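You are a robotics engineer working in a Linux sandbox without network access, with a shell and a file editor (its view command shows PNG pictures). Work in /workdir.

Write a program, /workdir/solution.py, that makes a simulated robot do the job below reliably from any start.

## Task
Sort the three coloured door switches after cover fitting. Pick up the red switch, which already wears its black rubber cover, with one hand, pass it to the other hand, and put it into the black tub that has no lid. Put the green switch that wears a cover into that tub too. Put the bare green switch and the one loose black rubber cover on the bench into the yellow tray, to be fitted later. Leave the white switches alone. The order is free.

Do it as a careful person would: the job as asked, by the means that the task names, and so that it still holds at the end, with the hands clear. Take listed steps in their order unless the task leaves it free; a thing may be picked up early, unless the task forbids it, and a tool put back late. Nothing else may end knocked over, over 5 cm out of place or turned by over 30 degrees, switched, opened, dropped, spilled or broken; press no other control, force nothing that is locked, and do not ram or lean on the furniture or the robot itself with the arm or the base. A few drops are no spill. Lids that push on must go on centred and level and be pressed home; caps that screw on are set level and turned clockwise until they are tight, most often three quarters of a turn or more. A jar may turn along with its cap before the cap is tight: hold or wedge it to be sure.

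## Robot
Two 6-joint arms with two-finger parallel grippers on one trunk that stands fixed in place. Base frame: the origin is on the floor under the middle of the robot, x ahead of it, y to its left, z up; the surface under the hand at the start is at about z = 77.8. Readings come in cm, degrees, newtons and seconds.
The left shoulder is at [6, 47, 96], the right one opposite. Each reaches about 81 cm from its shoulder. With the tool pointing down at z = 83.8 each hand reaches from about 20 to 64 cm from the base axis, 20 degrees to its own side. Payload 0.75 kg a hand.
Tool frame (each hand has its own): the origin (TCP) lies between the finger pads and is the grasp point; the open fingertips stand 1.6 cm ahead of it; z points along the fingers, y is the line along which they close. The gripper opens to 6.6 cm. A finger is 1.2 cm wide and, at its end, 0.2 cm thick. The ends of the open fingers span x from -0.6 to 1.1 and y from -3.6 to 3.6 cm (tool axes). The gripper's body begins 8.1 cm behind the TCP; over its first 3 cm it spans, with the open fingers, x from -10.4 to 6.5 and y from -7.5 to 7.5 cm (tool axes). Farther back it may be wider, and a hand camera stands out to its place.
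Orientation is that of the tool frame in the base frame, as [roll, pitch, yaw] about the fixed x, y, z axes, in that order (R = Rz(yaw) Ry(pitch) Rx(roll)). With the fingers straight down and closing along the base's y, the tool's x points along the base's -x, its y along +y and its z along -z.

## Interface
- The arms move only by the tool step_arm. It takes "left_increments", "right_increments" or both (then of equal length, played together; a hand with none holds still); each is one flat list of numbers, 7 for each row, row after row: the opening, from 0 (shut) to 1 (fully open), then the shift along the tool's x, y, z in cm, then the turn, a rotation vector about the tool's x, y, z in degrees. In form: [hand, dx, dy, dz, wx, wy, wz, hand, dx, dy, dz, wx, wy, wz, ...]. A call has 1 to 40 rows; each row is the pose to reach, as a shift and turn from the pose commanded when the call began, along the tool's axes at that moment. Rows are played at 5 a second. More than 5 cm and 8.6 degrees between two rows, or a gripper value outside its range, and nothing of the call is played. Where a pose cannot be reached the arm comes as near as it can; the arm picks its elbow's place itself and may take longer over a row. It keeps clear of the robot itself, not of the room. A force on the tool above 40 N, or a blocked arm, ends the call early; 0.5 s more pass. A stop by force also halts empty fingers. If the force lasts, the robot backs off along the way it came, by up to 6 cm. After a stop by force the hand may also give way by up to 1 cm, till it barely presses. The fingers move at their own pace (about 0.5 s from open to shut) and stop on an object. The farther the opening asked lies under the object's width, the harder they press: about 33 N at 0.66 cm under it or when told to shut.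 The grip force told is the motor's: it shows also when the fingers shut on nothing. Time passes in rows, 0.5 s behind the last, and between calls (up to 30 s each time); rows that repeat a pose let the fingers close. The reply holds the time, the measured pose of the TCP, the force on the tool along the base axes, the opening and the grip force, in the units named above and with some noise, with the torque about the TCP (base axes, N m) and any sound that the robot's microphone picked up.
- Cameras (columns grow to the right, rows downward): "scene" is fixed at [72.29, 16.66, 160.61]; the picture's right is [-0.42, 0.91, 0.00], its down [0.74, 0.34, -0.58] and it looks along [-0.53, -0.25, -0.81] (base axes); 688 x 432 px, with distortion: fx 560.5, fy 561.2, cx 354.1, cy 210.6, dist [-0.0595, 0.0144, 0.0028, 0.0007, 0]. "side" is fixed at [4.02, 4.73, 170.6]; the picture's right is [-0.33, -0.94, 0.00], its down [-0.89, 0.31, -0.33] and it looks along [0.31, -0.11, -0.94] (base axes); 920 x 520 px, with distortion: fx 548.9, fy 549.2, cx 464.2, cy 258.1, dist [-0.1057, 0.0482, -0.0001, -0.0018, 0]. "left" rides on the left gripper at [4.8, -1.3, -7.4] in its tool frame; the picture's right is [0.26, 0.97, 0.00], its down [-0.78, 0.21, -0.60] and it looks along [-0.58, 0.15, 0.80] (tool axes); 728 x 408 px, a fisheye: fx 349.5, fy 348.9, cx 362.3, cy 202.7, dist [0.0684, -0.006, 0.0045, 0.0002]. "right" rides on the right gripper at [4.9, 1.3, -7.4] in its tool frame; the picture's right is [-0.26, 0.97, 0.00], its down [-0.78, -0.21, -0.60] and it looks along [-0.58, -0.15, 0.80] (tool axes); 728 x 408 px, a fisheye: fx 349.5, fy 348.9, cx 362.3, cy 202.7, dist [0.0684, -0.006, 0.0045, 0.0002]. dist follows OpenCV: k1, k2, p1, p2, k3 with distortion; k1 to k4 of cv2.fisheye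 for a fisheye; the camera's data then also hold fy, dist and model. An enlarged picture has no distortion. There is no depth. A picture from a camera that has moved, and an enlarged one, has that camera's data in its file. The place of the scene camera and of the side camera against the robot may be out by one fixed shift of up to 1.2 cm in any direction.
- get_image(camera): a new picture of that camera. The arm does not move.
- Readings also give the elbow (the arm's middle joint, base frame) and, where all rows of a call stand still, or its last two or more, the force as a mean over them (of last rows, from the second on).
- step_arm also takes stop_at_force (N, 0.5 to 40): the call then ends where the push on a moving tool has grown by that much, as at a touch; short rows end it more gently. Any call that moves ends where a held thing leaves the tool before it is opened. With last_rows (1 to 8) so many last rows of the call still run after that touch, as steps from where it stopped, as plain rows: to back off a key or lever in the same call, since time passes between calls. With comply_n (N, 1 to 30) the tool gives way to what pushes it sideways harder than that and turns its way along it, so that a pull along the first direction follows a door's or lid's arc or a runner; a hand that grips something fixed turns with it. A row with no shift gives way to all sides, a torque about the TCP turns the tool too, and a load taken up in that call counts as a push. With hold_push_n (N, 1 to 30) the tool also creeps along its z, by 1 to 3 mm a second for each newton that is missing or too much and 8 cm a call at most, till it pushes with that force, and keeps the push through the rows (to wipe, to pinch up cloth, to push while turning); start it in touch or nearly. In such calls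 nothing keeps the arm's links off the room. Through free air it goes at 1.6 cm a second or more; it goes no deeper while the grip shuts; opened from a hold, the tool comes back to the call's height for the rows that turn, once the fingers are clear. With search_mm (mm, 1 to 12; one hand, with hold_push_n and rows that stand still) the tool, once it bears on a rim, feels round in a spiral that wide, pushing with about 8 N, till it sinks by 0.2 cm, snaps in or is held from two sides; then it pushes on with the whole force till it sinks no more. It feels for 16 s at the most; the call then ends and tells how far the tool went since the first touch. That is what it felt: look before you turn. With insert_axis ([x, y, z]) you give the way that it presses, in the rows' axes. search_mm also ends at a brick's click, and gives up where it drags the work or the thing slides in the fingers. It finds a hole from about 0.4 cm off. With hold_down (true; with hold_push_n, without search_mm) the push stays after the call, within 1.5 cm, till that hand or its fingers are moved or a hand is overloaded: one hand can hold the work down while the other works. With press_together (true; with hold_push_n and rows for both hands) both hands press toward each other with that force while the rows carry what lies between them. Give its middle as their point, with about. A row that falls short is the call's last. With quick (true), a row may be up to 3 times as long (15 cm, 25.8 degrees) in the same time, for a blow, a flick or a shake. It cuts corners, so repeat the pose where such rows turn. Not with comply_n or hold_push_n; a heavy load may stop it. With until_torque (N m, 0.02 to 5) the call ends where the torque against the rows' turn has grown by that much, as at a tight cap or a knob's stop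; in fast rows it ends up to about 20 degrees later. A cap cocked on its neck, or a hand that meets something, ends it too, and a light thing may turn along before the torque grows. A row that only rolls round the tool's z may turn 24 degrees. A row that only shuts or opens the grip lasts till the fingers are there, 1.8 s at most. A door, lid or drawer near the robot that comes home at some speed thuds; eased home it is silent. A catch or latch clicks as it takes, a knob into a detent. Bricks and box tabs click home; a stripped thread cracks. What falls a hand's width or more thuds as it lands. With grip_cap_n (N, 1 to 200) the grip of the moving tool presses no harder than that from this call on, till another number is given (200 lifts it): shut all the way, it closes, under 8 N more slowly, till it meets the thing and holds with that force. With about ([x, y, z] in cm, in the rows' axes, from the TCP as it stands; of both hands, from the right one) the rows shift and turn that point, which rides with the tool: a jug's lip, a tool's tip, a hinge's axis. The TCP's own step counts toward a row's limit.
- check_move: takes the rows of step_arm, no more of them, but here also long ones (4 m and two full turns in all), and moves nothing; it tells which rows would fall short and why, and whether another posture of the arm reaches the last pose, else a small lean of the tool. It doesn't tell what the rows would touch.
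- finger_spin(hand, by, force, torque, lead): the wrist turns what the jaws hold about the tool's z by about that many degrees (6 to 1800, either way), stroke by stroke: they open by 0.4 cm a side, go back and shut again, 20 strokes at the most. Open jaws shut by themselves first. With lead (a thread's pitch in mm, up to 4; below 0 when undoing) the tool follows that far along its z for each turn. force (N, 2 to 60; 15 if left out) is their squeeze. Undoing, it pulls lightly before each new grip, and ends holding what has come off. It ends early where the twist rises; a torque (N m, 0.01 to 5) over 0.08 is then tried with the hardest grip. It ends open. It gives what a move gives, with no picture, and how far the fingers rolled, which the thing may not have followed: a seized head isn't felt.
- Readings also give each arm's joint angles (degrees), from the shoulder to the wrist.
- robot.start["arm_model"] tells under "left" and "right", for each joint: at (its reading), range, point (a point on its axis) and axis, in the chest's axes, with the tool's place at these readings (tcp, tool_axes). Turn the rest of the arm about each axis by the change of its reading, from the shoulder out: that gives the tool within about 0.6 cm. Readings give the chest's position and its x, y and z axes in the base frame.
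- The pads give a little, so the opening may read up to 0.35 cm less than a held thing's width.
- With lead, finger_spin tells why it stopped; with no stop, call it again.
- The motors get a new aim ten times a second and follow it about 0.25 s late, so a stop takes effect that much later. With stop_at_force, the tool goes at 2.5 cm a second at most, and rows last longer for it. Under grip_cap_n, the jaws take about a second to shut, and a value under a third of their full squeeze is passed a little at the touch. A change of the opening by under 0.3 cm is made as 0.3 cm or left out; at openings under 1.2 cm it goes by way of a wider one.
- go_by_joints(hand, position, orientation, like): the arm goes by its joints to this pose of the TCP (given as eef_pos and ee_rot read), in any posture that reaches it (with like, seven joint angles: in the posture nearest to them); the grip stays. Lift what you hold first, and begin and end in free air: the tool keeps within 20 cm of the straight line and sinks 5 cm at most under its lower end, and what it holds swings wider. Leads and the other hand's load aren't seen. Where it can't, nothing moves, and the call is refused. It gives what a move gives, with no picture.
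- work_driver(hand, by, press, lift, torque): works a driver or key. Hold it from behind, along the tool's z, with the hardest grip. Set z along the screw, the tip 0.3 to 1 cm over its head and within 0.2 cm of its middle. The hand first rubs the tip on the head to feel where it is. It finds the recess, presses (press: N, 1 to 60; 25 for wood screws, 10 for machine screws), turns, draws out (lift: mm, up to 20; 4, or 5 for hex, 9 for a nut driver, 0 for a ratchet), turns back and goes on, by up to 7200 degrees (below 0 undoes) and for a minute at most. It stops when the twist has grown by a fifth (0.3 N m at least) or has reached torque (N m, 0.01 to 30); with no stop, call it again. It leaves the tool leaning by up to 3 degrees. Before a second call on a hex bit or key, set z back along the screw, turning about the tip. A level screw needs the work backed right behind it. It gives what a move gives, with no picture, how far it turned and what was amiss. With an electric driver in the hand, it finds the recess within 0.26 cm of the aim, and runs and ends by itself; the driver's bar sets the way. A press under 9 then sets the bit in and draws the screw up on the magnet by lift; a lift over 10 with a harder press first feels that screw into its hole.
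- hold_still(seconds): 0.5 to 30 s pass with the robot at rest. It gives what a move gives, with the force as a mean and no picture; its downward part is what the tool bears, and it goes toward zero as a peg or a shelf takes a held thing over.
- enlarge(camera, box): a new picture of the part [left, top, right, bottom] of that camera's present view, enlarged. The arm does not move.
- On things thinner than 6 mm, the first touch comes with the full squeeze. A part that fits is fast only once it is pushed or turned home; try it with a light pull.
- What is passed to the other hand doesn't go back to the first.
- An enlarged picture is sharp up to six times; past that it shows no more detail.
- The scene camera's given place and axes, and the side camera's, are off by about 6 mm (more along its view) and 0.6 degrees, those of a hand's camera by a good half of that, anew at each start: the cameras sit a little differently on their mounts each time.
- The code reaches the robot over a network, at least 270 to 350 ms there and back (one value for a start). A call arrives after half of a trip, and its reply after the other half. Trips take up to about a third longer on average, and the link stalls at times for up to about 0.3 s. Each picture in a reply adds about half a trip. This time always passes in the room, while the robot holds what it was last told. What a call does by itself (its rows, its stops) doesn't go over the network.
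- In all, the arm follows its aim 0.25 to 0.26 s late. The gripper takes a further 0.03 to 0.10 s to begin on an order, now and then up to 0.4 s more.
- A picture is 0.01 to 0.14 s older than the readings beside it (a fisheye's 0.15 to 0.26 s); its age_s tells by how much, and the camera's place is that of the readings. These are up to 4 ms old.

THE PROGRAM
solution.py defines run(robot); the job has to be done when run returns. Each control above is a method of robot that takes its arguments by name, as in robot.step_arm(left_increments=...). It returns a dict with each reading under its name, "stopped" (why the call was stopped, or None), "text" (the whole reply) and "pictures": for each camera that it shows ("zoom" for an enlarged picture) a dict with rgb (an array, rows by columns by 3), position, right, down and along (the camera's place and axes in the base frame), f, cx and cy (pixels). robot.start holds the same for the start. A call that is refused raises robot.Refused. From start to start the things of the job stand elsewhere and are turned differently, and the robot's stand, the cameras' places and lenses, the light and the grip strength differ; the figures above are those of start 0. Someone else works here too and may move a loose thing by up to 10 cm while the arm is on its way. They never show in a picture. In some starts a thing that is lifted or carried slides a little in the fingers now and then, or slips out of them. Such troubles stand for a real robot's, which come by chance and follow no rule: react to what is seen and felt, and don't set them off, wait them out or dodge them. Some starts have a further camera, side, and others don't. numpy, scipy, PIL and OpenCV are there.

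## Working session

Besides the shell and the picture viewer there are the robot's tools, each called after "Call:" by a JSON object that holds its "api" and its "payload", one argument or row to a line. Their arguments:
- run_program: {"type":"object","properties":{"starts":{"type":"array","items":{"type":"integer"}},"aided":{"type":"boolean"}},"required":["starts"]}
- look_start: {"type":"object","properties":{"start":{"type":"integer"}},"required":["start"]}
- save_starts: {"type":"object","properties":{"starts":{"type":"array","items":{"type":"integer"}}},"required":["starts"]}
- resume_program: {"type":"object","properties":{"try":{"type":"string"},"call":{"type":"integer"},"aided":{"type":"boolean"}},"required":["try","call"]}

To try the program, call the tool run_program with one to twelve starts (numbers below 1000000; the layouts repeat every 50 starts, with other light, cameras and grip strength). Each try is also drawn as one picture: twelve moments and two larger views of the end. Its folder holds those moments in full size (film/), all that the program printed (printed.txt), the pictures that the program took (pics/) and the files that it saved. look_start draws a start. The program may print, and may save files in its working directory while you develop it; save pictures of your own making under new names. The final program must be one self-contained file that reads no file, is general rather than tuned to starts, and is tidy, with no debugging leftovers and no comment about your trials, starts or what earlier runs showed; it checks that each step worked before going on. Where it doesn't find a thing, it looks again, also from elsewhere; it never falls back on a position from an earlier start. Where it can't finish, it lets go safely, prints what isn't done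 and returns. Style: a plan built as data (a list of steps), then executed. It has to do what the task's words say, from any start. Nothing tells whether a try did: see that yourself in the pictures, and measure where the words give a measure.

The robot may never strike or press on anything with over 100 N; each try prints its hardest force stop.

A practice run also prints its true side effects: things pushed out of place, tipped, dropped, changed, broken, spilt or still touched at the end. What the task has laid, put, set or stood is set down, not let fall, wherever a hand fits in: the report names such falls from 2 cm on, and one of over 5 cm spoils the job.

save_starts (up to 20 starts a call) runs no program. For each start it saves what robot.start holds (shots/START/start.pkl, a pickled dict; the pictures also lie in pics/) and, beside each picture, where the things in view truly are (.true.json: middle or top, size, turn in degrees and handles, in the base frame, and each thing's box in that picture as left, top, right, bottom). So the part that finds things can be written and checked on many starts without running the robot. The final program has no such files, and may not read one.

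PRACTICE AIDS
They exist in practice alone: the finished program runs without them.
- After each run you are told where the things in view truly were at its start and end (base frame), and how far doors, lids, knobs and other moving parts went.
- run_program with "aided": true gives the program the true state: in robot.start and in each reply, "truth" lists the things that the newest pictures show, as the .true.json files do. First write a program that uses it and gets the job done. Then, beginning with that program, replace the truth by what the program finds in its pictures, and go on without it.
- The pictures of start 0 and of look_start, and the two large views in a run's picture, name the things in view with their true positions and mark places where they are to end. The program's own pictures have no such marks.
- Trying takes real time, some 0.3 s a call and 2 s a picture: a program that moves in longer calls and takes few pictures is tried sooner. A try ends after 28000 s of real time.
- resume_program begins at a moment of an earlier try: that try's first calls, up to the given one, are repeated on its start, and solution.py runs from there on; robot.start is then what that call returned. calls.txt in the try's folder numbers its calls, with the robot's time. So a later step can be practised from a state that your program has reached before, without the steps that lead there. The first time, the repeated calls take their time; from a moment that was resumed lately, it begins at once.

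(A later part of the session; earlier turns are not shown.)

```bash
cd /workdir && cat src/e_job.py dev/tail.py
```

```text
# ---------------------------------------------------------------- the job

Step = namedtuple("Step", "action part container", defaults=(None, None))
Sighting = namedtuple("Sighting", "pose camera")

GOOD_FIT = 0.45
TRIES = 7  # failures allowed for each part
PLAIN_GRIPS = {"body": 0, "middle": 0, "tab": 1.5, "ends": 3.5}  # name: cost
PASSING_GRIPS = {"tab": 0}  # leaves the body free for the other hand
LOOKOUTS = np.array([(x, y, BENCH_Z + 1) for x in (32, 43, 54) for y in (3, -20, 26, -40, 44)])


def build_plan():
    routes = [("bare green switch", "tray", ("pick", "put", "inspect")),
              ("loose cover", "tray", ("pick", "put", "inspect")),
              ("covered green switch", "tub", ("pick", "put", "inspect")),
              ("red switch", "tub", ("pick", "hand_over", "put", "inspect"))]
    return ([Step("prepare")]
            + [Step(action, part, container) for part, container, actions in routes for action in actions]
            + [Step("inspect", part, container) for part, container, _ in routes[:-1]]
            + [Step("clear_hands")])


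class Job:
    """Carries out a plan. A step raises Failed if it did not work, and its part is begun again."""

    def __init__(self, robot, plan):
        self.plan, self.setbacks = plan, (Failed, robot.Refused)
        left, right = self.arms = Arm(robot, "left"), Arm(robot, "right")
        self.other = {left: right, right: left}
        self.eyes = {arm: HandCamera(robot, arm, self.other[arm]) for arm in self.arms}
        self.fixed = [Camera(robot, name, self.arms) for name in ("scene", "side")
                      if name in robot.start["pictures"]]
        self.containers = {}  # name: Sighting
        self.origins = {}  # part: the bench point it was first taken from
        self.stowed = {}  # part: (container, pose in that container)
        self.takers = {}  # part: the arm it has been passed to
        self.offsets = defaultdict(list)  # camera: where parts were gripped minus where it saw them
        self.false_leads = defaultdict(list)  # (part, camera): places a closer look did not bear out
        self.failed_grasps = defaultdict(list)

    def execute(self):
        """Work through the plan; give the steps that could not be done."""
        queue, failures, undone = list(self.plan), Counter(), []
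        while queue:
            step = queue.pop(0)
            try:
                getattr(self, step.action)(step)
            except self.setbacks as setback:
                print(f"{step.action} {step.part or ''}: {setback}")
                failures[step.part] += 1
                self.on_each_arm(Arm.withdraw)
                if failures[step.part] < TRIES:
                    before = self.plan[:self.plan.index(step)]
                    queue = [s for s in before if s.part and s.part == step.part] + [step] + queue
                else:
                    undone.append(step)
                    queue = [s for s in queue if s.part != step.part or s.part is None]
                    self.on_each_arm(self.put_back)
        return undone

    def on_each_arm(self, action):
        for arm in self.arms:
            try:
                action(arm)
            except self.setbacks as setback:
                print(f"{action.__name__}: {setback}")

    # ------------------------------------------------------------ finding things

    def holder(self, part):
        return next((arm for arm in self.arms if arm.load and arm.load.part == part), None)

    def vantages(self, points=LOOKOUTS, distances=(22,)):
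        """Cameras to look through: the fixed ones, then a free hand's over each of the points."""
        yield from self.fixed
        for distance, point in itertools.product(distances, points):
            for arm in sorted(self.arms, key=lambda arm: norm(arm.chain.shoulder - point)):
                lookout = plan_look(arm, point, distance) if arm.load is None else None
                if lookout is not None:
                    self.other[arm].park()
                    arm.set_opening(FULL_OPENING)
                    arm.travel(lookout)
                    yield self.eyes[arm]
                    break

    @staticmethod
    def identify(part, camera, spots):
        """Pose of a part that an enlarged view shows at one of the spots, or None."""
        shape = PARTS[part]
        for spot in spots[:3]:
            view = camera.close_view(spot)
            fit = measure_lying(shape, spot, view)
            rivals = (measure_lying(other, spot, view) for other in PARTS.values()
                      if other.colour == shape.colour and other is not shape)
            if (fit.score > GOOD_FIT and all(merit(rival) < merit(fit) for rival in rivals)
                    and not (shape.colour == "black" and sits_on_switch(fit.pose, view))):
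                return fit.pose
        return None

    def find_part(self, part):
        for camera in self.vantages():
            spots = [spot for spot in spots_of(PARTS[part].colour, camera.view())
                     if all(norm(spot - lead) > 2.5 for lead in self.false_leads[part, camera])]
            where = self.identify(part, camera, spots)
            if where is not None:
                return Sighting(where, camera)
        self.false_leads.clear()
        raise Failed(f"no camera shows the {part}")

    def update_container(self, name, camera, view):
        """Confirm a container's place in a view or measure it anew; tell whether it was seen."""
        shape, last = CONTAINERS[name], self.containers.get(name)
        if last and last.camera is camera and camera in self.fixed:
            fit = rate(shape, last.pose, view)
            if fit.score > 0.6 and fit.seen > 0.3:
                return True
        fit = measure_container(shape, view)
        if fit.score > GOOD_FIT and fit.seen > 0.55:
            end_for_end = last and last.pose[:3, 0] @ fit.pose[:3, 0] < 0
            self.containers[name] = Sighting(fit.pose @ pose(turn(Z * (180 if end_for_end else 0))), camera)
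            return True
        return False

    def find_containers(self, names, cameras):
        for camera in cameras:
            view = camera.view()
            names = [name for name in names if not self.update_container(name, camera, view)]
            if not names:
                return True
        return False

    def container_pose(self, name, view=None):
        """A container's pose as the arms' readings have it, refined by a view from a hand."""
        where, camera = self.containers[name]
        where = shifted(where, np.median(self.offsets[camera] or [np.zeros(3)], axis=0))
        if view is not None:
            fit = refine(CONTAINERS[name], where, view, (2, 2, 3, 1.2, 1.2, 0.4), reach=1.6)
            if fit.score > GOOD_FIT and fit.seen > 0.05:
                return fit.pose
        return where

    def contents(self, name, where):
        """Surface points of the parts that have been laid in a container."""
        return np.vstack([np.empty((0, 3))] + [
            place(where @ inside, PARTS[part].surface)
            for part, (container, inside) in self.stowed.items() if container == name])

    def obstacles(self, view=None):
        places = {name: self.container_pose(name, view) for name in CONTAINERS}
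        return np.vstack([points for name, where in places.items() for points in
                          (place(where, CONTAINERS[name].surface), self.contents(name, where))])

    def measure(self, arm, part, expected):
        shape = PARTS[part]
        return measure_again(shape, expected, self.eyes[arm].close_view(place(expected, shape.centre)))

    # ------------------------------------------------------------ gripping and letting go

    def close_in(self, arm, part, where, grasp):
        """Bring the open fingers round a part, measuring it anew as they come nearer."""
        for standoff in (6, 2.5):
            arm.move(backed_off(where @ grasp.pose, standoff), pace=1.2, tolerance=0.3, passes=2)
            where, score, _ = self.measure(arm, part, where)
            if score < GOOD_FIT:
                raise Failed(f"the {part} is no longer where it was seen")
        touching = arm.ease_to(where @ grasp.pose)
        fit = self.measure(arm, part, where)
        if fit.score > GOOD_FIT and fit.seen > 0.3:
            where = fit.pose
        if arm.miss(where @ grasp.pose) > 0.9:
            raise Failed(f"the {arm.hand} fingers are not round the {part}")
        if arm.miss(where @ grasp.pose) > 0.3 and not touching:
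            arm.ease_to(where @ grasp.pose)
        return where

    @staticmethod
    def grip(arm, part, where, grasp):
        inside, wanted = inv(arm.tool) @ where, grasp.grip.width
        arm.set_opening(0)
        width = arm.width
        if abs(width + 0.1 - wanted) > 0.3 + 0.1 * wanted:
            arm.set_opening(wanted + JAW_ROOM)
            raise Failed(f"the fingers shut to {width} cm on a part {wanted} cm wide")
        arm.load = Load(part, shifted(inside, -Y * place(inside, grasp.grip.point)[1]), wanted)

    def check_grip(self, arm):
        """See how the load sits in the fingers now."""
        fit = self.measure(arm, arm.load.part, arm.tool @ arm.load.pose)
        if fit.score > GOOD_FIT and fit.seen > 0.3:
            arm.load = arm.load._replace(pose=inv(arm.tool) @ fit.pose)

    @staticmethod
    def set_down(arm, target):
        """Lower the load till it meets the surface and let go; give the pose it was left in."""
        arm.move(shifted(target, 1.8 * Z), pace=1.2, tolerance=0.5)
        for height in (0.6, 0, -0.6, -1.2):
            if arm.ease_to(shifted(target, height * Z)):
                break
        if arm.tool[2, 3] - target[2, 3] > 1.5:
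            raise Failed(f"the {arm.hand} hand met something above the floor")
        where = arm.tool @ arm.load.pose
        arm.ease_to(shifted(arm.tool, 0.3 * Z))  # so that the opening fingers drag nothing along
        arm.release()
        return where

    def put_back(self, arm):
        """Lay a load that cannot be delivered where a part has lain."""
        if arm.load:
            spots = [(part != arm.load.part, spot) for part, spot in self.origins.items()]
            target, _ = plan_set_down(arm, spots, self.obstacles(), np.empty((0, 3)))
            if target is None:
                raise Failed(f"there is no place to lay the {arm.load.part}")
            arm.travel(arm.raised(target))
            self.set_down(arm, target)
            arm.rise()

    # ------------------------------------------------------------ the steps

    def prepare(self, _):
        for arm in self.arms:
            arm.park()
            arm.set_opening(2.5)
            if self.eyes[arm].calibrate() < 0.5:
                raise Failed(f"the {arm.hand} camera does not show its fingers clearly")

    def clear_hands(self, _=None):
        for arm in self.arms:
            arm.park()

    def choose_picker(self, step, where, grips):
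        """The arm that grasps the part best and can go on with it, and its grasp."""
        options = []
        for arm in [self.takers[step.part]] if step.part in self.takers else self.arms:
            grasp, cost = plan_grasp(arm, PARTS[step.part], where, grips, self.obstacles(),
                                     self.failed_grasps[step.part])
            carrier = self.other[arm] if grips is PASSING_GRIPS else arm
            distance = norm(self.containers[step.container].pose[:3, 3] - carrier.chain.shoulder)
            options.append((cost + max(distance - 60, 0), (arm, grasp)))
        choice, _ = cheapest(options, lambda _: [])
        if choice is None:
            raise Failed(f"no hand that may take the {step.part} reaches it")
        return choice

    def pick(self, step):
        part, shape = step.part, PARTS[step.part]
        if self.holder(part) or part in self.stowed:
            return
        self.clear_hands()
        if not self.find_containers(CONTAINERS, self.vantages()):
            raise Failed("no camera shows both the tub and the tray")
        seen, camera = self.find_part(part)
        to_pass = step._replace(action="hand_over") in self.plan and part not in self.takers
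        grips = PASSING_GRIPS if to_pass else PLAIN_GRIPS
        arm, grasp = self.choose_picker(step, seen, grips)

        self.other[arm].park()
        arm.set_opening(FULL_OPENING)
        middle = place(seen, shape.centre)
        arm.travel(arm.raised(looking_at(middle, (seen @ grasp.pose)[:3, :3])))
        view = self.eyes[arm].view()
        spots = sorted(spots_of(shape.colour, view), key=lambda spot: norm(spot - middle))
        where = self.identify(part, self.eyes[arm], [s for s in spots if norm(s - middle) < 6])
        if where is None:
            self.false_leads[part, camera].append(middle)
            raise Failed(f"the {arm.hand} camera does not show the {part} where it was seen")

        grasp, _ = plan_grasp(arm, shape, where, grips, self.obstacles(view),
                              self.failed_grasps[part])
        if grasp is None:
            raise Failed(f"there is no room for the fingers round the {part}")
        arm.set_opening(grasp.grip.width + JAW_ROOM)
        arm.travel(arm.raised(backed_off(where @ grasp.pose, 7)))
        self.failed_grasps[part].append(grasp)
        where = self.close_in(arm, part, where, grasp)
        self.grip(arm, part, where, grasp)
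        self.failed_grasps[part].pop()

        offset = place(where, shape.centre) - middle
        if camera in self.fixed and norm(offset) < 3.5 and norm(turn_between(seen, where)) < 15:
            self.offsets[camera].append(offset)
        self.origins.setdefault(part, np.r_[place(where, shape.centre)[:2], BENCH_Z])
        arm.rise()
        self.check_grip(arm)

    def meeting_spots(self):
        """(cost, point) pairs over free bench, where a dropped part would be found again."""
        nearest_x = min(origin[0] for origin in self.origins.values())
        spots = []
        for x, y in itertools.product(nearest_x + np.array([0, 3, 6, 10]), range(-15, 22, 3)):
            spot = np.array([x, y, BENCH_Z])
            room = min(-CONTAINERS[name].depth_inside(self.container_pose(name), spot)
                       for name in CONTAINERS)
            far = max(norm(spot - arm.chain.shoulder) for arm in self.arms)
            spots.append((3 * ramp(room, 8, 0) ** 2 + far / 20, spot))
        return sorted(spots, key=lambda pair: pair[0])[:15]

    def hand_over(self, step):
        part, giver = step.part, self.holder(step.part)
        if part in self.takers:
            return
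        taker = self.other[giver]
        meeting, _ = plan_meeting(giver, taker, self.meeting_spots(), self.obstacles(),
                                  self.failed_grasps[part])
        if meeting is None:
            raise Failed(f"the hands cannot meet at the {part}")
        where, grasp = meeting
        taker.park()
        giver.travel(where @ inv(giver.load.pose))
        where = giver.tool @ giver.load.pose
        taker.set_opening(grasp.grip.width + JAW_ROOM)
        taker.travel(looking_at(where[:3, 3], (where @ grasp.pose)[:3, :3]))
        fit = measure_again(PARTS[part], where, self.eyes[taker].close_view(where[:3, 3], 7), reach=4)
        if fit.score < GOOD_FIT:
            raise Failed(f"the {taker.hand} camera does not show the {part} in the other hand")
        try:
            self.grip(taker, part, self.close_in(taker, part, fit.pose, grasp), grasp)
        except Failed:
            self.failed_grasps[part].append(grasp)
            taker.move(backed_off(taker.tool, 8), pace=1.2)
            raise
        self.takers[part] = taker
        giver.release()
        giver.move(backed_off(giver.tool, 7), pace=1.0)
        giver.park()
        self.check_grip(taker)

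    def hover(self, arm, name):
        """Carry the load over a container; give the container's pose and the tool's for laying it."""
        container, (wrong,) = CONTAINERS[name], set(CONTAINERS) - {name}
        where = self.container_pose(name)
        for _ in range(4):
            contents = self.contents(name, where)
            target, _ = plan_set_down(arm, spots_inside(container, where, not len(contents)),
                                      place(where, container.surface), contents)
            if target is None:
                raise Failed(f"the {arm.hand} hand cannot reach into the {name}")
            above, planned, held = arm.raised(target), where, arm.load.pose
            arm.travel(above, plan_bend(arm.tool[:3, 3], above[:3, 3], CONTAINERS[wrong],
                                        self.container_pose(wrong)))
            self.check_grip(arm)
            if not self.find_containers([name], self.fixed):
                arm.park()
                self.find_containers([name], self.vantages())
                arm.travel(above)
            where = self.container_pose(name, self.eyes[arm].view())
            shift = where[:3, 3] - planned[:3, 3]
            slide = np.abs(place(held, PARTS[arm.load.part].corners)
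                           - place(arm.load.pose, PARTS[arm.load.part].corners)).max()
            if norm(shift) < 2.5 and abs(where[:3, 0] @ planned[:3, 0]) > 0.99 and slide < 0.6:
                return where, shifted(target, shift)
        raise Failed(f"the {name} is not seen twice in the same place")

    def put(self, step):
        if step.part in self.stowed:
            return
        arm = self.holder(step.part)
        self.other[arm].park()
        where, target = self.hover(arm, step.container)
        arm.move(arm.raised(target), tolerance=0.6)
        self.stowed[step.part] = step.container, inv(where) @ self.set_down(arm, target)

    def inspect(self, step):
        """Make sure that the part lies in its container, from above if no fixed camera shows it."""
        part, name = step.part, step.container
        colour, container = PARTS[part].colour, CONTAINERS[name]
        self.clear_hands()
        self.find_containers([name], self.fixed)
        point = place(self.containers[name].pose @ self.stowed[part][1], PARTS[part].centre)
        for camera in self.vantages([point], (16, 24)):
            view = camera.view()
            fit = refine(container, self.containers[name].pose, view, (2, 2, 5, 2, 2, 0.4), reach=2.0)
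            where = fit.pose if fit.score > GOOD_FIT else self.containers[name].pose
            spots = [spot for spot in spots_of(colour, view) if container.depth_inside(where, spot) > 0.7]
            if spots and (colour != "black" or self.identify(part, camera, spots) is not None):
                return
        del self.stowed[part]
        raise Failed(f"the {part} is not seen in the {name}")


def run(robot):
    undone = Job(robot, build_plan()).execute()
    for step in undone:
        print(f"NOT DONE: {step.action} {step.part or ''}")
    if not undone:
        print("All four parts are sorted.")


# ================================================================ development only
import pickle as _pk, time as _time, os as _os
np.set_printoptions(precision=2, suppress=True, linewidth=200)
_state = {"n": 0, "clock": 0, "truth": None, "log": []}
def _say(*a): print(f"[{_state['clock']:6.1f}]", *a)
def _overlay(view, items, tag):
    im = np.clip(view.rgb, 0, 255).astype(np.uint8).copy()
    cs, _ = cv2.findContours(view.hidden, cv2.RETR_LIST, cv2.CHAIN_APPROX_NONE); cv2.drawContours(im, cs, -1, (0, 120, 255), 1)
    for shape, T in items:
        e, _ = border(shape, T, view)
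        for u in e.pixels: cv2.circle(im, (int(round(u[0])), int(round(u[1]))), 1, (255, 0, 255), -1)
    _state["n"] += 1
    cv2.putText(im, tag, (4, im.shape[0] - 8), 0, 0.6, (0, 255, 255), 2)
    cv2.imwrite(f"fit_{_state['n']:03d}.jpg", im[..., ::-1]); return _state["n"]
_depth = [0]
def _wrap_fit(name):
    inner = globals()[name]
    def outer(shape, *a, **k):
        _depth[0] += 1
        try: fit = inner(shape, *a, **k)
        finally: _depth[0] -= 1
        if _depth[0] == 0:
            view = [x for x in a if isinstance(x, View)][0]; who = [n for n, s in SHAPES.items() if s is shape][0]
            n = _overlay(view, [(shape, fit.pose)], f"{who} {fit.score:.2f} {fit.seen:.2f}")
            exp = [x for x in a if isinstance(x, np.ndarray) and x.shape == (4, 4)]
            d = f" moved {place(fit.pose, shape.centre) - place(exp[0], shape.centre)} rot {turn_between(exp[0], fit.pose).round(0)}" if exp else f" x {fit.pose[:3,0]} y {fit.pose[:3,1]}"
            _say(f"   #{n} {name} {who} sc {fit.score:.2f} seen {fit.seen:.2f} at {place(fit.pose, shape.centre)}{d}")
            _state["log"].append((n, name, who, [x for x in a if not isinstance(x, View)], k, getattr(view, "source", None), fit.pose, fit.score))
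        return fit
    globals()[name] = outer
for _n in ("rate", "refine", "measure_lying", "measure_again", "measure_container"): _wrap_fit(_n)
def _wrap(cls, name, before=None, after=None):
    inner = getattr(cls, name)
    def outer(self, *a, **k):
        if before: before(self, *a, **k)
        r = inner(self, *a, **k)
        if after: after(self, r, *a, **k)
        return r
    outer.__name__ = name; setattr(cls, name, outer)
for _n in ("prepare", "pick", "hand_over", "put", "inspect", "clear_hands"):
    _wrap(Job, _n, before=lambda s, step=None: step and _say("=====", *[x for x in step if x]))
def _after_move(arm, r, target, **k):
    if k.get("tolerance", 1) < 0.45: _say(f"   {arm.hand} at {arm.tool[:3,3]} err {arm.tool[:3,3]-target[:3,3]} rot {norm(turn_between(arm.tool,target)):.1f} F {_state['r'][arm.hand+'_ft_force']}")
_wrap(Arm, "move", after=_after_move)
_wrap(Arm, "set_opening", after=lambda arm, r, o: o < 6.5 and _say(f"   {arm.hand} opening {o:.1f} -> {arm.width} force {_state['r'][arm.hand+'_grasp_force']} F {_state['r']['left_ft_force']} {_state['r']['right_ft_force']}"))
_wrap(HandCamera, "calibrate", after=lambda c, r: _say(f"   calib {c.name} {r:.2f} {c.mount[:3,3]-c.told_mount[:3,3]}"))
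_wrap(Job, "close_in", before=lambda s, arm, part, where, grasp: _say(f"   grasp {arm.hand} {grasp.grip.name} axis {grasp.grip.axis} along {grasp.pose[:3,2]} q {arm.chain.solve(where@grasp.pose)}"))
_wrap(Job, "hover", after=lambda s, r, arm, name: _say(f"   set_down {r[1][:3,3]} z {r[1][:3,2]} q {arm.chain.solve(r[1])} gap {min(Gripper.at(arm.load.width + RELEASE_ROOM).gap(shifted(r[1], h * Z), place(r[0], CONTAINERS[name].surface)) for h in (0, 3)):.1f}"))
_wrap(Arm, "ease_to", after=lambda arm, r, t: _say(f"   {arm.hand} ease {arm.tool[:3,3]} err {arm.tool[:3,3]-t[:3,3]} rot {norm(turn_between(arm.tool,t)):.1f} touch {r} F {_state['r'][arm.hand+'_ft_force']}"))
def _tag_view(cam, view, picture): view.source = (_state["pic"], cam.name, cam.gains, view.pose, np.packbits(view.hidden))
for _c in (Camera, HandCamera): _wrap(_c, "develop", after=_tag_view)
class _Robot:
    def __init__(s, robot): s._r = robot; s.start = robot.start; s.Refused = robot.Refused; s.calls = 0; s.pics = []
    def __getattr__(s, name):
        def call(**k):
            r = getattr(s._r, name)(**k); s.calls += 1
            if "clock" in r: _state["clock"] = r["clock"]; _state["r"] = r
            if name == "step_arm": _state.setdefault("moves", []).append((k, {a: b for a, b in r.items() if a not in ("pictures", "text")}))
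            if r.get("stopped"): _say("   STOPPED call", s.calls, r["stopped"], "|", r["text"].split("\n")[0][:200])
            elif "microphone" in r["text"] or "sound" in r["text"] or "heard" in r["text"]: _say("   SOUND", r["text"][-200:])
            for p in r.get("pictures", {}).values():
                q = {k: v for k, v in p.items() if k != "rgb"}; q["png"] = cv2.imencode(".jpg", p["rgb"], [1, 97])[1]
                s.pics.append(q); _state["pic"] = len(s.pics) - 1
            return r
        return call
_print = print
def print(*a):
    if not str(a[0]).startswith("["): _state.setdefault("fails", []).append(f"{_state['clock']} {a[0]}")
    _state.setdefault("lines", []).append(" ".join(map(str, a)))
_run = run
def run(robot):
    _state["r"] = robot.start; r = _Robot(robot); t0 = _time.process_time()
    _say("cameras", list(robot.start["pictures"]))
    try: _run(r)
    finally:
        _say("failures:", _state.get("fails"))
        _say("calls", r.calls, "pics", len(r.pics), "cpu", round(_time.process_time() - t0))
        open("trace.txt", "w").write("\n".join(_state["lines"])); _print("\n".join(_state.get("fails", [])))
        _pk.dump((_state["log"], r.pics), open("fits.pkl", "wb"))
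        _pk.dump(({a: b for a, b in robot.start.items() if a != "pictures"}, _state.get("moves")), open("moves.pkl", "wb"))
```

Call:
{"api": "run_program", "payload": {
  "starts": [1,6,13,14,15,16,17,18]
}}

```text
start 1: the program ran to its end; ended at 372 s after 189 calls; force stops 0; side effects: none; picture: runs/009_start1/film.png
truly, at the start (base frame, cm): red master switch middle [36.1, -13.4, 78.9], turned -90.0 degrees; upper black tub middle [45.5, 5.9, 81.1], turned -90.0 degrees; green master switch middle [45.1, -11.4, 78.9], turned -90.0 degrees; green master switch middle [31.2, 15.6, 78.6], turned -90.0 degrees; yellow rework tray middle [45.1, 29.5, 80.2], turned 112.0 degrees; rubber cover middle [30.0, 5.6, 78.6], turned -90.0 degrees; cover's boot middle [33.4, -12.0, 78.9], slid to 0.0 (shut 0.0, open 0.4); rubber cover middle [34.4, -13.4, 78.9], turned -90.0 degrees; cover's boot middle [42.4, -10.0, 78.9], slid to 0.0 (shut 0.0, open 0.4); rubber cover middle [43.4, -11.4, 78.9], turned -90.0 degrees; switch plunger middle [29.3, 17.0, 78.7], slid to 0.0 (shut 0.0, open 0.8); cover's boot middle [30.0, 7.0, 79.6], slid to 0.0 (shut 0.0, open 0.4); bare door switch middle [58.3, -22.1, 78.8], turned 70.0 degrees; switch plunger middle [56.5, -27.6, 78.9], slid to 0.0 (shut 0.0, open 0.8); bare door switch middle [59.9, -23.7, 80.8], turned 90.0 degrees; bare door switch middle [61.2, -19.7, 78.8], turned -75.0 degrees
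truly, at the end (base frame, cm): red master switch middle [45.3, 6.5, 81.0], turned 40.0 degrees; upper black tub middle [45.5, 5.7, 81.1], turned -89.0 degrees; green master switch middle [40.9, 5.4, 79.4], turned 87.0 degrees; green master switch middle [47.0, 26.4, 79.1], turned -86.0 degrees; yellow rework tray middle [45.2, 29.6, 80.2], turned 111.0 degrees; rubber cover middle [45.5, 32.8, 79.1], turned -148.0 degrees; cover's boot middle [46.7, 33.6, 80.1], slid to 0.0 (shut 0.0, open 0.4); switch plunger middle [44.9, 27.6, 79.3], slid to 0.0 (shut 0.0, open 0.8); bare door switch middle [55.4, -31.8, 79.8], turned -52.0 degrees; switch plunger middle [56.5, -27.6, 78.9], slid to 0.0 (shut 0.0, open 0.8); switch plunger middle [59.9, -33.3, 81.0], slid to 0.0 (shut 0.0, open 0.8); bare door switch middle [57.5, -30.1, 78.8], turned 169.0 degrees; switch plunger middle [58.5, -32.3, 78.9], slid to 0.0 (shut 0.0, open 0.8); switch plunger middle [60.5, -31.6, 81.1], slid to 0.01 (shut 0.0, open 0.8); bare door switch middle [58.7, -26.7, 78.8], turned 75.0 degrees; bare door switch middle [59.8, -35.1, 80.5], turned -63.0 degrees
truly, parts that move: cover's boot slides from 0 (shut) to 4 (open) mm: 0 at the start, 0 to 0.2 on the way, 0 at the end; switch plunger slides from 0 (shut) to 8 (open) mm: 0 at the start, 0 to 0.1 on the way, 0.1 at the end
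366.7 All four parts are sorted.

start 6: the program ran to its end; ended at 339 s after 182 calls; force stops 0; side effects: none; picture: runs/009_start6/film.png
truly, at the start (base frame, cm): red master switch middle [36.1, -18.4, 78.9], turned -90.0 degrees; upper black tub middle [45.5, 0.9, 81.1], turned -90.0 degrees; green master switch middle [45.1, -16.4, 78.9], turned -90.0 degrees; green master switch middle [31.2, 10.6, 78.6], turned -90.0 degrees; yellow rework tray middle [36.5, 25.6, 80.0], turned -9.0 degrees; rubber cover middle [30.0, 0.6, 78.6], turned -90.0 degrees; cover's boot middle [33.4, -17.0, 78.9], slid to 0.0 (shut 0.0, open 0.4); rubber cover middle [34.4, -18.4, 78.9], turned -90.0 degrees; cover's boot middle [42.4, -15.0, 78.9], slid to 0.0 (shut 0.0, open 0.4); switch plunger middle [29.3, 12.0, 78.7], slid to 0.0 (shut 0.0, open 0.8); rubber cover middle [43.4, -16.4, 78.9], turned -90.0 degrees; cover's boot middle [30.0, 2.0, 79.6], slid to 0.0 (shut 0.0, open 0.4); bare door switch middle [58.3, -27.1, 78.8], turned 70.0 degrees; bare door switch middle [59.9, -28.7, 80.8], turned 90.0 degrees; bare door switch middle [61.2, -24.7, 78.8], turned -75.0 degrees; bare door switch middle [62.0, -26.5, 80.1], turned 102.0 degrees
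truly, at the end (base frame, cm): red master switch middle [46.7, 5.1, 80.4], turned -58.0 degrees; upper black tub middle [45.5, 0.8, 81.1], turned -90.0 degrees; green master switch middle [42.4, 2.8, 79.0], turned -89.0 degrees; green master switch middle [39.9, 23.9, 79.0], turned -34.0 degrees; yellow rework tray middle [36.8, 25.6, 80.0], turned -9.0 degrees; rubber cover middle [33.2, 26.1, 79.0], turned -93.0 degrees; cover's boot middle [33.2, 27.5, 80.0], slid to 0.0 (shut 0.0, open 0.4); switch plunger middle [37.6, 23.0, 79.1], slid to 0.0 (shut 0.0, open 0.8); bare door switch middle [55.4, -36.8, 79.8], turned -52.0 degrees; bare door switch middle [57.5, -35.1, 78.8], turned 169.0 degrees; bare door switch middle [58.7, -31.7, 78.8], turned 75.0 degrees; bare door switch middle [59.9, -28.7, 80.8], turned 90.0 degrees; bare door switch middle [59.2, -33.1, 80.2], turned -103.0 degrees; bare door switch middle [58.3, -27.1, 78.8], turned 70.0 degrees; bare door switch middle [59.8, -40.1, 80.5], turned -63.0 degrees; bare door switch middle [62.1, -37.8, 83.2], turned 157.0 degrees
truly, parts that move: cover's boot slides from 0 (shut) to 4 (open) mm: 0 at the start, 0 to 0.1 on the way, 0 at the end; switch plunger slides from 0 (shut) to 8 (open) mm: 0 at the start, 0 to 0.1 on the way, 0 at the end
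333.2 All four parts are sorted.

start 13: the program ran to its end; ended at 362 s after 180 calls; force stops 0; side effects: none; picture: runs/009_start13/film.png
truly, at the start (base frame, cm): red master switch middle [41.1, -18.4, 78.9], turned -90.0 degrees; upper black tub middle [50.5, 0.9, 81.1], turned -90.0 degrees; green master switch middle [50.1, -16.4, 78.9], turned -90.0 degrees; green master switch middle [36.2, 10.6, 78.6], turned -90.0 degrees; yellow rework tray middle [38.0, 27.1, 80.0], turned 118.0 degrees; rubber cover middle [35.0, 0.6, 78.6], turned -90.0 degrees; cover's boot middle [38.4, -17.0, 78.9], slid to 0.0 (shut 0.0, open 0.4); rubber cover middle [39.4, -18.4, 78.9], turned -90.0 degrees; cover's boot middle [35.0, 2.0, 79.6], slid to 0.0 (shut 0.0, open 0.4); rubber cover middle [48.4, -16.4, 78.9], turned -90.0 degrees; switch plunger middle [34.3, 12.0, 78.7], slid to 0.0 (shut 0.0, open 0.8); bare door switch middle [63.3, -27.1, 78.8], turned 70.0 degrees; bare door switch middle [64.9, -28.7, 80.8], turned 90.0 degrees; bare door switch middle [60.4, -36.8, 79.8], turned -52.0 degrees; bare door switch middle [63.7, -31.7, 78.8], turned 75.0 degrees; bare door switch middle [66.2, -24.7, 78.8], turned -75.0 degrees
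truly, at the end (base frame, cm): red master switch middle [50.3, 3.7, 80.2], turned -37.0 degrees; upper black tub middle [50.5, 0.9, 81.1], turned -90.0 degrees; green master switch middle [46.5, 4.5, 79.2], turned 9.0 degrees; green master switch middle [37.4, 30.1, 79.0], turned -93.0 degrees; yellow rework tray middle [38.4, 27.2, 80.0], turned 118.0 degrees; rubber cover middle [39.7, 24.9, 79.0], turned -148.0 degrees; switch plunger middle [35.5, 31.6, 79.1], slid to 0.0 (shut 0.0, open 0.8); cover's boot middle [40.9, 25.6, 80.0], slid to 0.0 (shut 0.0, open 0.4); bare door switch middle [60.4, -36.8, 79.8], turned -52.0 degrees; bare door switch middle [62.5, -35.1, 78.8], turned 169.0 degrees; bare door switch middle [63.7, -31.7, 78.8], turned 75.0 degrees; bare door switch middle [64.9, -28.7, 80.8], turned 90.0 degrees; bare door switch middle [64.2, -33.1, 80.2], turned -103.0 degrees; bare door switch middle [63.3, -27.1, 78.8], turned 70.0 degrees; bare door switch middle [64.8, -40.1, 80.5], turned -63.0 degrees; cover's boot middle [50.4, 6.2, 78.6], slid to 0.01 (shut 0.0, open 0.4)
truly, parts that move: cover's boot slides from 0 (shut) to 4 (open) mm: 0 at the start, 0 to 0.1 on the way, 0.1 at the end; switch plunger slides from 0 (shut) to 8 (open) mm: 0 at the start, 0 to 0.1 on the way, 0 at the end
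356.6 All four parts are sorted.

start 14: the program ran to its end; ended at 373 s after 186 calls; force stops 0; side effects: none; picture: runs/009_start14/film.png
truly, at the start (base frame, cm): red master switch middle [36.1, -23.4, 78.9], turned -90.0 degrees; upper black tub middle [45.5, -4.1, 81.1], turned -90.0 degrees; green master switch middle [45.1, -21.4, 78.9], turned -90.0 degrees; green master switch middle [31.2, 5.6, 78.6], turned -90.0 degrees; yellow rework tray middle [41.9, 19.8, 80.0], turned -94.0 degrees; rubber cover middle [30.0, -4.4, 78.6], turned -90.0 degrees; switch plunger middle [29.3, 7.0, 78.7], slid to 0.0 (shut 0.0, open 0.8); cover's boot middle [30.0, -3.0, 79.6], slid to 0.0 (shut 0.0, open 0.4); cover's boot middle [33.4, -22.0, 78.9], slid to 0.0 (shut 0.0, open 0.4); rubber cover middle [34.4, -23.4, 78.9], turned -90.0 degrees; cover's boot middle [42.4, -20.0, 78.9], slid to 0.0 (shut 0.0, open 0.4); rubber cover middle [43.4, -21.4, 78.9], turned -90.0 degrees
truly, at the end (base frame, cm): red master switch middle [46.8, -3.3, 79.2], turned -54.0 degrees; upper black tub middle [45.5, -4.3, 81.1], turned -90.0 degrees; green master switch middle [44.0, -4.2, 79.1], turned -86.0 degrees; green master switch middle [42.3, 16.6, 79.0], turned -101.0 degrees; yellow rework tray middle [41.9, 20.0, 80.0], turned -94.0 degrees; rubber cover middle [41.7, 22.8, 79.0], turned 1.0 degrees; cover's boot middle [40.3, 22.7, 80.0], slid to 0.0 (shut 0.0, open 0.4); switch plunger middle [40.6, 18.3, 79.1], slid to 0.0 (shut 0.0, open 0.8); bare door switch middle [55.4, -41.9, 79.8], turned -52.0 degrees; bare door switch middle [58.7, -36.8, 78.8], turned 75.0 degrees; bare door switch middle [59.9, -33.8, 80.8], turned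 90.0 degrees; bare door switch middle [57.5, -40.2, 78.8], turned 169.0 degrees; bare door switch middle [58.3, -32.1, 78.8], turned 70.0 degrees; bare door switch middle [59.2, -38.1, 80.2], turned -103.0 degrees; bare door switch middle [61.0, -38.0, 81.3], turned 101.0 degrees; bare door switch middle [59.8, -45.1, 80.5], turned -63.0 degrees
truly, parts that move: switch plunger slides from 0 (shut) to 8 (open) mm: 0 at the start, 0 to 0.1 on the way, 0 at the end; cover's boot slides from 0 (shut) to 4 (open) mm: 0 at the start, 0 to 0 on the way, 0 at the end
367.3 All four parts are sorted.

start 15: the program ran to its end; ended at 377 s after 188 calls; force stops 0; side effects: none; picture: runs/009_start15/film.png
truly, at the start (base frame, cm): red master switch middle [36.1, -18.4, 78.9], turned -90.0 degrees; upper black tub middle [45.5, 0.9, 81.1], turned -90.0 degrees; green master switch middle [45.1, -16.4, 78.9], turned -90.0 degrees; green master switch middle [31.2, 10.6, 78.6], turned -90.0 degrees; yellow rework tray middle [35.3, 27.6, 80.0], turned 63.0 degrees; rubber cover middle [30.0, 0.6, 78.6], turned -90.0 degrees; cover's boot middle [33.4, -17.0, 78.9], slid to 0.0 (shut 0.0, open 0.4); rubber cover middle [34.4, -18.4, 78.9], turned -90.0 degrees; cover's boot middle [30.0, 2.0, 79.6], slid to 0.0 (shut 0.0, open 0.4); switch plunger middle [29.3, 12.0, 78.7], slid to 0.0 (shut 0.0, open 0.8); cover's boot middle [42.4, -15.0, 78.9], slid to 0.0 (shut 0.0, open 0.4); rubber cover middle [43.4, -16.4, 78.9], turned -90.0 degrees
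truly, at the end (base frame, cm): red master switch middle [47.2, 5.5, 80.4], turned -33.0 degrees; upper black tub middle [45.3, 1.0, 81.1], turned -90.0 degrees; green master switch middle [40.9, 0.4, 79.0], turned 89.0 degrees; green master switch middle [34.4, 24.6, 79.0], turned -95.0 degrees; yellow rework tray middle [35.2, 27.4, 80.0], turned 63.0 degrees; rubber cover middle [35.6, 30.7, 79.0], turned -30.0 degrees; cover's boot middle [34.4, 31.4, 80.0], slid to 0.0 (shut 0.0, open 0.4); switch plunger middle [32.6, 26.2, 79.1], slid to 0.0 (shut 0.0, open 0.8); bare door switch middle [55.4, -36.8, 79.8], turned -52.0 degrees; switch plunger middle [56.5, -32.6, 78.9], slid to 0.0 (shut 0.0, open 0.8); bare door switch middle [57.5, -35.1, 78.8], turned 169.0 degrees; bare door switch middle [58.7, -31.7, 78.8], turned 75.0 degrees; bare door switch middle [59.2, -33.1, 80.2], turned -103.0 degrees; bare door switch middle [59.9, -28.7, 80.8], turned 90.0 degrees; bare door switch middle [59.8, -40.1, 80.5], turned -63.0 degrees; bare door switch middle [58.3, -27.1, 78.8], turned 70.0 degrees
truly, parts that move: cover's boot slides from 0 (shut) to 4 (open) mm: 0 at the start, 0 to 0.2 on the way, 0 at the end; switch plunger slides from 0 (shut) to 8 (open) mm: 0 at the start, 0 to 0.1 on the way, 0 at the end
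371.6 All four parts are sorted.

start 16: the program ran to its end; ended at 377 s after 187 calls; force stops 0; side effects: none; picture: runs/009_start16/film.png
truly, at the start (base frame, cm): red master switch middle [36.1, -13.4, 78.9], turned -90.0 degrees; upper black tub middle [45.5, 5.9, 81.1], turned -90.0 degrees; green master switch middle [45.1, -11.4, 78.9], turned -90.0 degrees; green master switch middle [31.2, 15.6, 78.6], turned -90.0 degrees; yellow rework tray middle [33.3, 30.4, 80.0], turned -135.0 degrees; rubber cover middle [30.0, 5.6, 78.6], turned -90.0 degrees; switch plunger middle [29.3, 17.0, 78.7], slid to 0.0 (shut 0.0, open 0.8); rubber cover middle [34.4, -13.4, 78.9], turned -90.0 degrees; cover's boot middle [30.0, 7.0, 79.6], slid to 0.0 (shut 0.0, open 0.4); cover's boot middle [42.4, -10.0, 78.9], slid to 0.0 (shut 0.0, open 0.4); rubber cover middle [43.4, -11.4, 78.9], turned -90.0 degrees; rubber cover middle [64.9, 43.9, 79.2], turned -140.0 degrees; covered door switch middle [63.8, 45.2, 78.9], turned -140.0 degrees; covered door switch middle [63.8, 47.7, 79.9], turned -165.0 degrees; rubber cover middle [63.5, 49.1, 79.0], turned -165.0 degrees; bare door switch middle [65.3, 9.0, 78.8], turned 7.0 degrees
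truly, at the end (base frame, cm): red master switch middle [45.2, 9.8, 79.1], turned -44.0 degrees; upper black tub middle [45.5, 5.9, 81.1], turned -90.0 degrees; green master switch middle [43.4, 4.3, 79.1], turned 89.0 degrees; green master switch middle [30.2, 28.6, 79.0], turned 25.0 degrees; yellow rework tray middle [33.4, 30.4, 80.0], turned -134.0 degrees; rubber cover middle [35.5, 31.7, 79.0], turned -33.0 degrees; cover's boot middle [34.3, 32.5, 80.0], slid to 0.0 (shut 0.0, open 0.4); switch plunger middle [29.7, 26.2, 79.1], slid to 0.0 (shut 0.0, open 0.8); bare door switch middle [55.4, -31.9, 79.8], turned -52.0 degrees; cover's boot middle [42.3, 8.9, 79.6], slid to 0.0 (shut 0.0, open 0.4); switch plunger middle [56.5, -27.6, 78.9], slid to 0.0 (shut 0.0, open 0.8); bare door switch middle [57.5, -30.2, 78.8], turned 169.0 degrees; rubber cover middle [44.0, 8.6, 79.4], turned -44.0 degrees; switch plunger middle [58.5, -32.4, 78.9], slid to 0.0 (shut 0.0, open 0.8); switch plunger middle [60.5, -31.6, 81.1], slid to 0.01 (shut 0.0, open 0.8); bare door switch middle [58.7, -26.8, 78.8], turned 75.0 degrees
truly, parts that move: switch plunger slides from 0 (shut) to 8 (open) mm: 0 at the start, 0 to 0.1 on the way, 0.1 at the end; cover's boot slides from 0 (shut) to 4 (open) mm: 0 at the start, 0 to 0 on the way, 0 at the end
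371.3 All four parts are sorted.

start 17: the program ran to its end; ended at 409 s after 199 calls; force stops 0; side effects: none; picture: runs/009_start17/film.png
truly, at the start (base frame, cm): red master switch middle [36.1, -23.4, 78.9], turned -90.0 degrees; upper black tub middle [45.5, -4.1, 81.1], turned -90.0 degrees; green master switch middle [45.1, -21.4, 78.9], turned -90.0 degrees; green master switch middle [31.2, 5.6, 78.6], turned -90.0 degrees; yellow rework tray middle [44.1, 20.2, 80.2], turned -19.0 degrees; rubber cover middle [30.0, -4.4, 78.6], turned -90.0 degrees; cover's boot middle [33.4, -22.0, 78.9], slid to 0.0 (shut 0.0, open 0.4); rubber cover middle [34.4, -23.4, 78.9], turned -90.0 degrees; switch plunger middle [29.3, 7.0, 78.7], slid to 0.0 (shut 0.0, open 0.8); cover's boot middle [42.4, -20.0, 78.9], slid to 0.0 (shut 0.0, open 0.4); rubber cover middle [43.4, -21.4, 78.9], turned -90.0 degrees; cover's boot middle [30.0, -3.0, 79.6], slid to 0.0 (shut 0.0, open 0.4); bare door switch middle [58.3, -32.1, 78.8], turned 70.0 degrees; bare door switch middle [59.9, -33.7, 80.8], turned 90.0 degrees; bare door switch middle [61.2, -29.7, 78.8], turned -75.0 degrees; switch plunger middle [56.5, -37.6, 78.9], slid to 0.0 (shut 0.0, open 0.8)
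truly, at the end (base frame, cm): red master switch middle [47.2, -1.9, 79.0], turned -72.0 degrees; upper black tub middle [45.4, -4.1, 81.1], turned -90.0 degrees; green master switch middle [42.9, -3.8, 79.2], turned -103.0 degrees; green master switch middle [41.2, 21.5, 79.1], turned -176.0 degrees; yellow rework tray middle [43.9, 20.3, 80.2], turned -20.0 degrees; rubber cover middle [46.9, 20.5, 79.1], turned 33.0 degrees; switch plunger middle [42.4, 23.6, 79.2], slid to 0.0 (shut 0.0, open 0.8); cover's boot middle [45.7, 19.8, 80.1], slid to 0.0 (shut 0.0, open 0.4); bare door switch middle [55.4, -41.8, 79.8], turned -52.0 degrees; switch plunger middle [56.5, -37.6, 78.9], slid to 0.0 (shut 0.0, open 0.8); bare door switch middle [58.7, -36.7, 78.8], turned 75.0 degrees; bare door switch middle [57.5, -40.1, 78.8], turned 169.0 degrees; bare door switch middle [59.9, -33.7, 80.8], turned 90.0 degrees; bare door switch middle [58.3, -32.1, 78.8], turned 70.0 degrees; bare door switch middle [59.2, -38.1, 80.2], turned -103.0 degrees; bare door switch middle [61.0, -37.9, 81.3], turned 101.0 degrees
truly, parts that move: cover's boot slides from 0 (shut) to 4 (open) mm: 0 at the start, 0 to 0 on the way, 0 at the end; switch plunger slides from 0 (shut) to 8 (open) mm: 0 at the start, 0 to 0.1 on the way, 0 at the end
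125.4 pick loose cover: the right camera does not show the loose cover where it was seen
403.2 All four parts are sorted.

start 18: the program ran to its end; ended at 364 s after 193 calls; force stops 0; side effects: none; picture: runs/009_start18/film.png
truly, at the start (base frame, cm): red master switch middle [36.1, -23.4, 78.9], turned -90.0 degrees; upper black tub middle [45.5, -4.1, 81.1], turned -90.0 degrees; green master switch middle [45.1, -21.4, 78.9], turned -90.0 degrees; green master switch middle [31.2, 5.6, 78.6], turned -90.0 degrees; yellow rework tray middle [36.3, 19.4, 80.0], turned 131.0 degrees; rubber cover middle [30.0, -4.4, 78.6], turned -90.0 degrees; switch plunger middle [29.3, 7.0, 78.7], slid to 0.0 (shut 0.0, open 0.8); cover's boot middle [30.0, -3.0, 79.6], slid to 0.0 (shut 0.0, open 0.4); rubber cover middle [34.4, -23.4, 78.9], turned -90.0 degrees; cover's boot middle [33.4, -22.0, 78.9], slid to 0.0 (shut 0.0, open 0.4); cover's boot middle [42.4, -20.0, 78.9], slid to 0.0 (shut 0.0, open 0.4); rubber cover middle [43.4, -21.4, 78.9], turned -90.0 degrees; switch plunger middle [56.5, -37.6, 78.9], slid to 0.0 (shut 0.0, open 0.8); bare door switch middle [58.3, -32.1, 78.8], turned 70.0 degrees; switch plunger middle [53.4, -41.3, 78.6], slid to 0.01 (shut 0.0, open 0.8); bare door switch middle [59.9, -33.8, 80.8], turned 90.0 degrees
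truly, at the end (base frame, cm): red master switch middle [47.0, -0.4, 80.6], turned -49.0 degrees; upper black tub middle [45.3, -4.1, 81.1], turned -90.0 degrees; green master switch middle [42.1, -4.7, 79.2], turned -178.0 degrees; green master switch middle [39.2, 16.2, 79.0], turned -62.0 degrees; yellow rework tray middle [37.0, 18.8, 80.0], turned 131.0 degrees; rubber cover middle [35.2, 21.4, 79.0], turned -149.0 degrees; cover's boot middle [36.4, 22.1, 80.0], slid to 0.0 (shut 0.0, open 0.4); switch plunger middle [36.8, 16.5, 79.1], slid to 0.0 (shut 0.0, open 0.8); bare door switch middle [55.4, -41.9, 79.8], turned -52.0 degrees; switch plunger middle [56.5, -37.6, 78.9], slid to 0.0 (shut 0.0, open 0.8); bare door switch middle [58.7, -36.8, 78.8], turned 75.0 degrees; bare door switch middle [59.9, -33.8, 80.8], turned 90.0 degrees; bare door switch middle [57.5, -40.2, 78.8], turned 169.0 degrees; bare door switch middle [58.3, -32.1, 78.8], turned 70.0 degrees; bare door switch middle [59.2, -38.1, 80.2], turned -103.0 degrees; bare door switch middle [61.0, -38.0, 81.3], turned 101.0 degrees
truly, parts that move: switch plunger slides from 0 (shut) to 8 (open) mm: 0 at the start, 0 to 0.1 on the way, 0 at the end; cover's boot slides from 0 (shut) to 4 (open) mm: 0 at the start, 0 to 0.3 on the way, 0 at the end
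358.4 All four parts are sorted.
```

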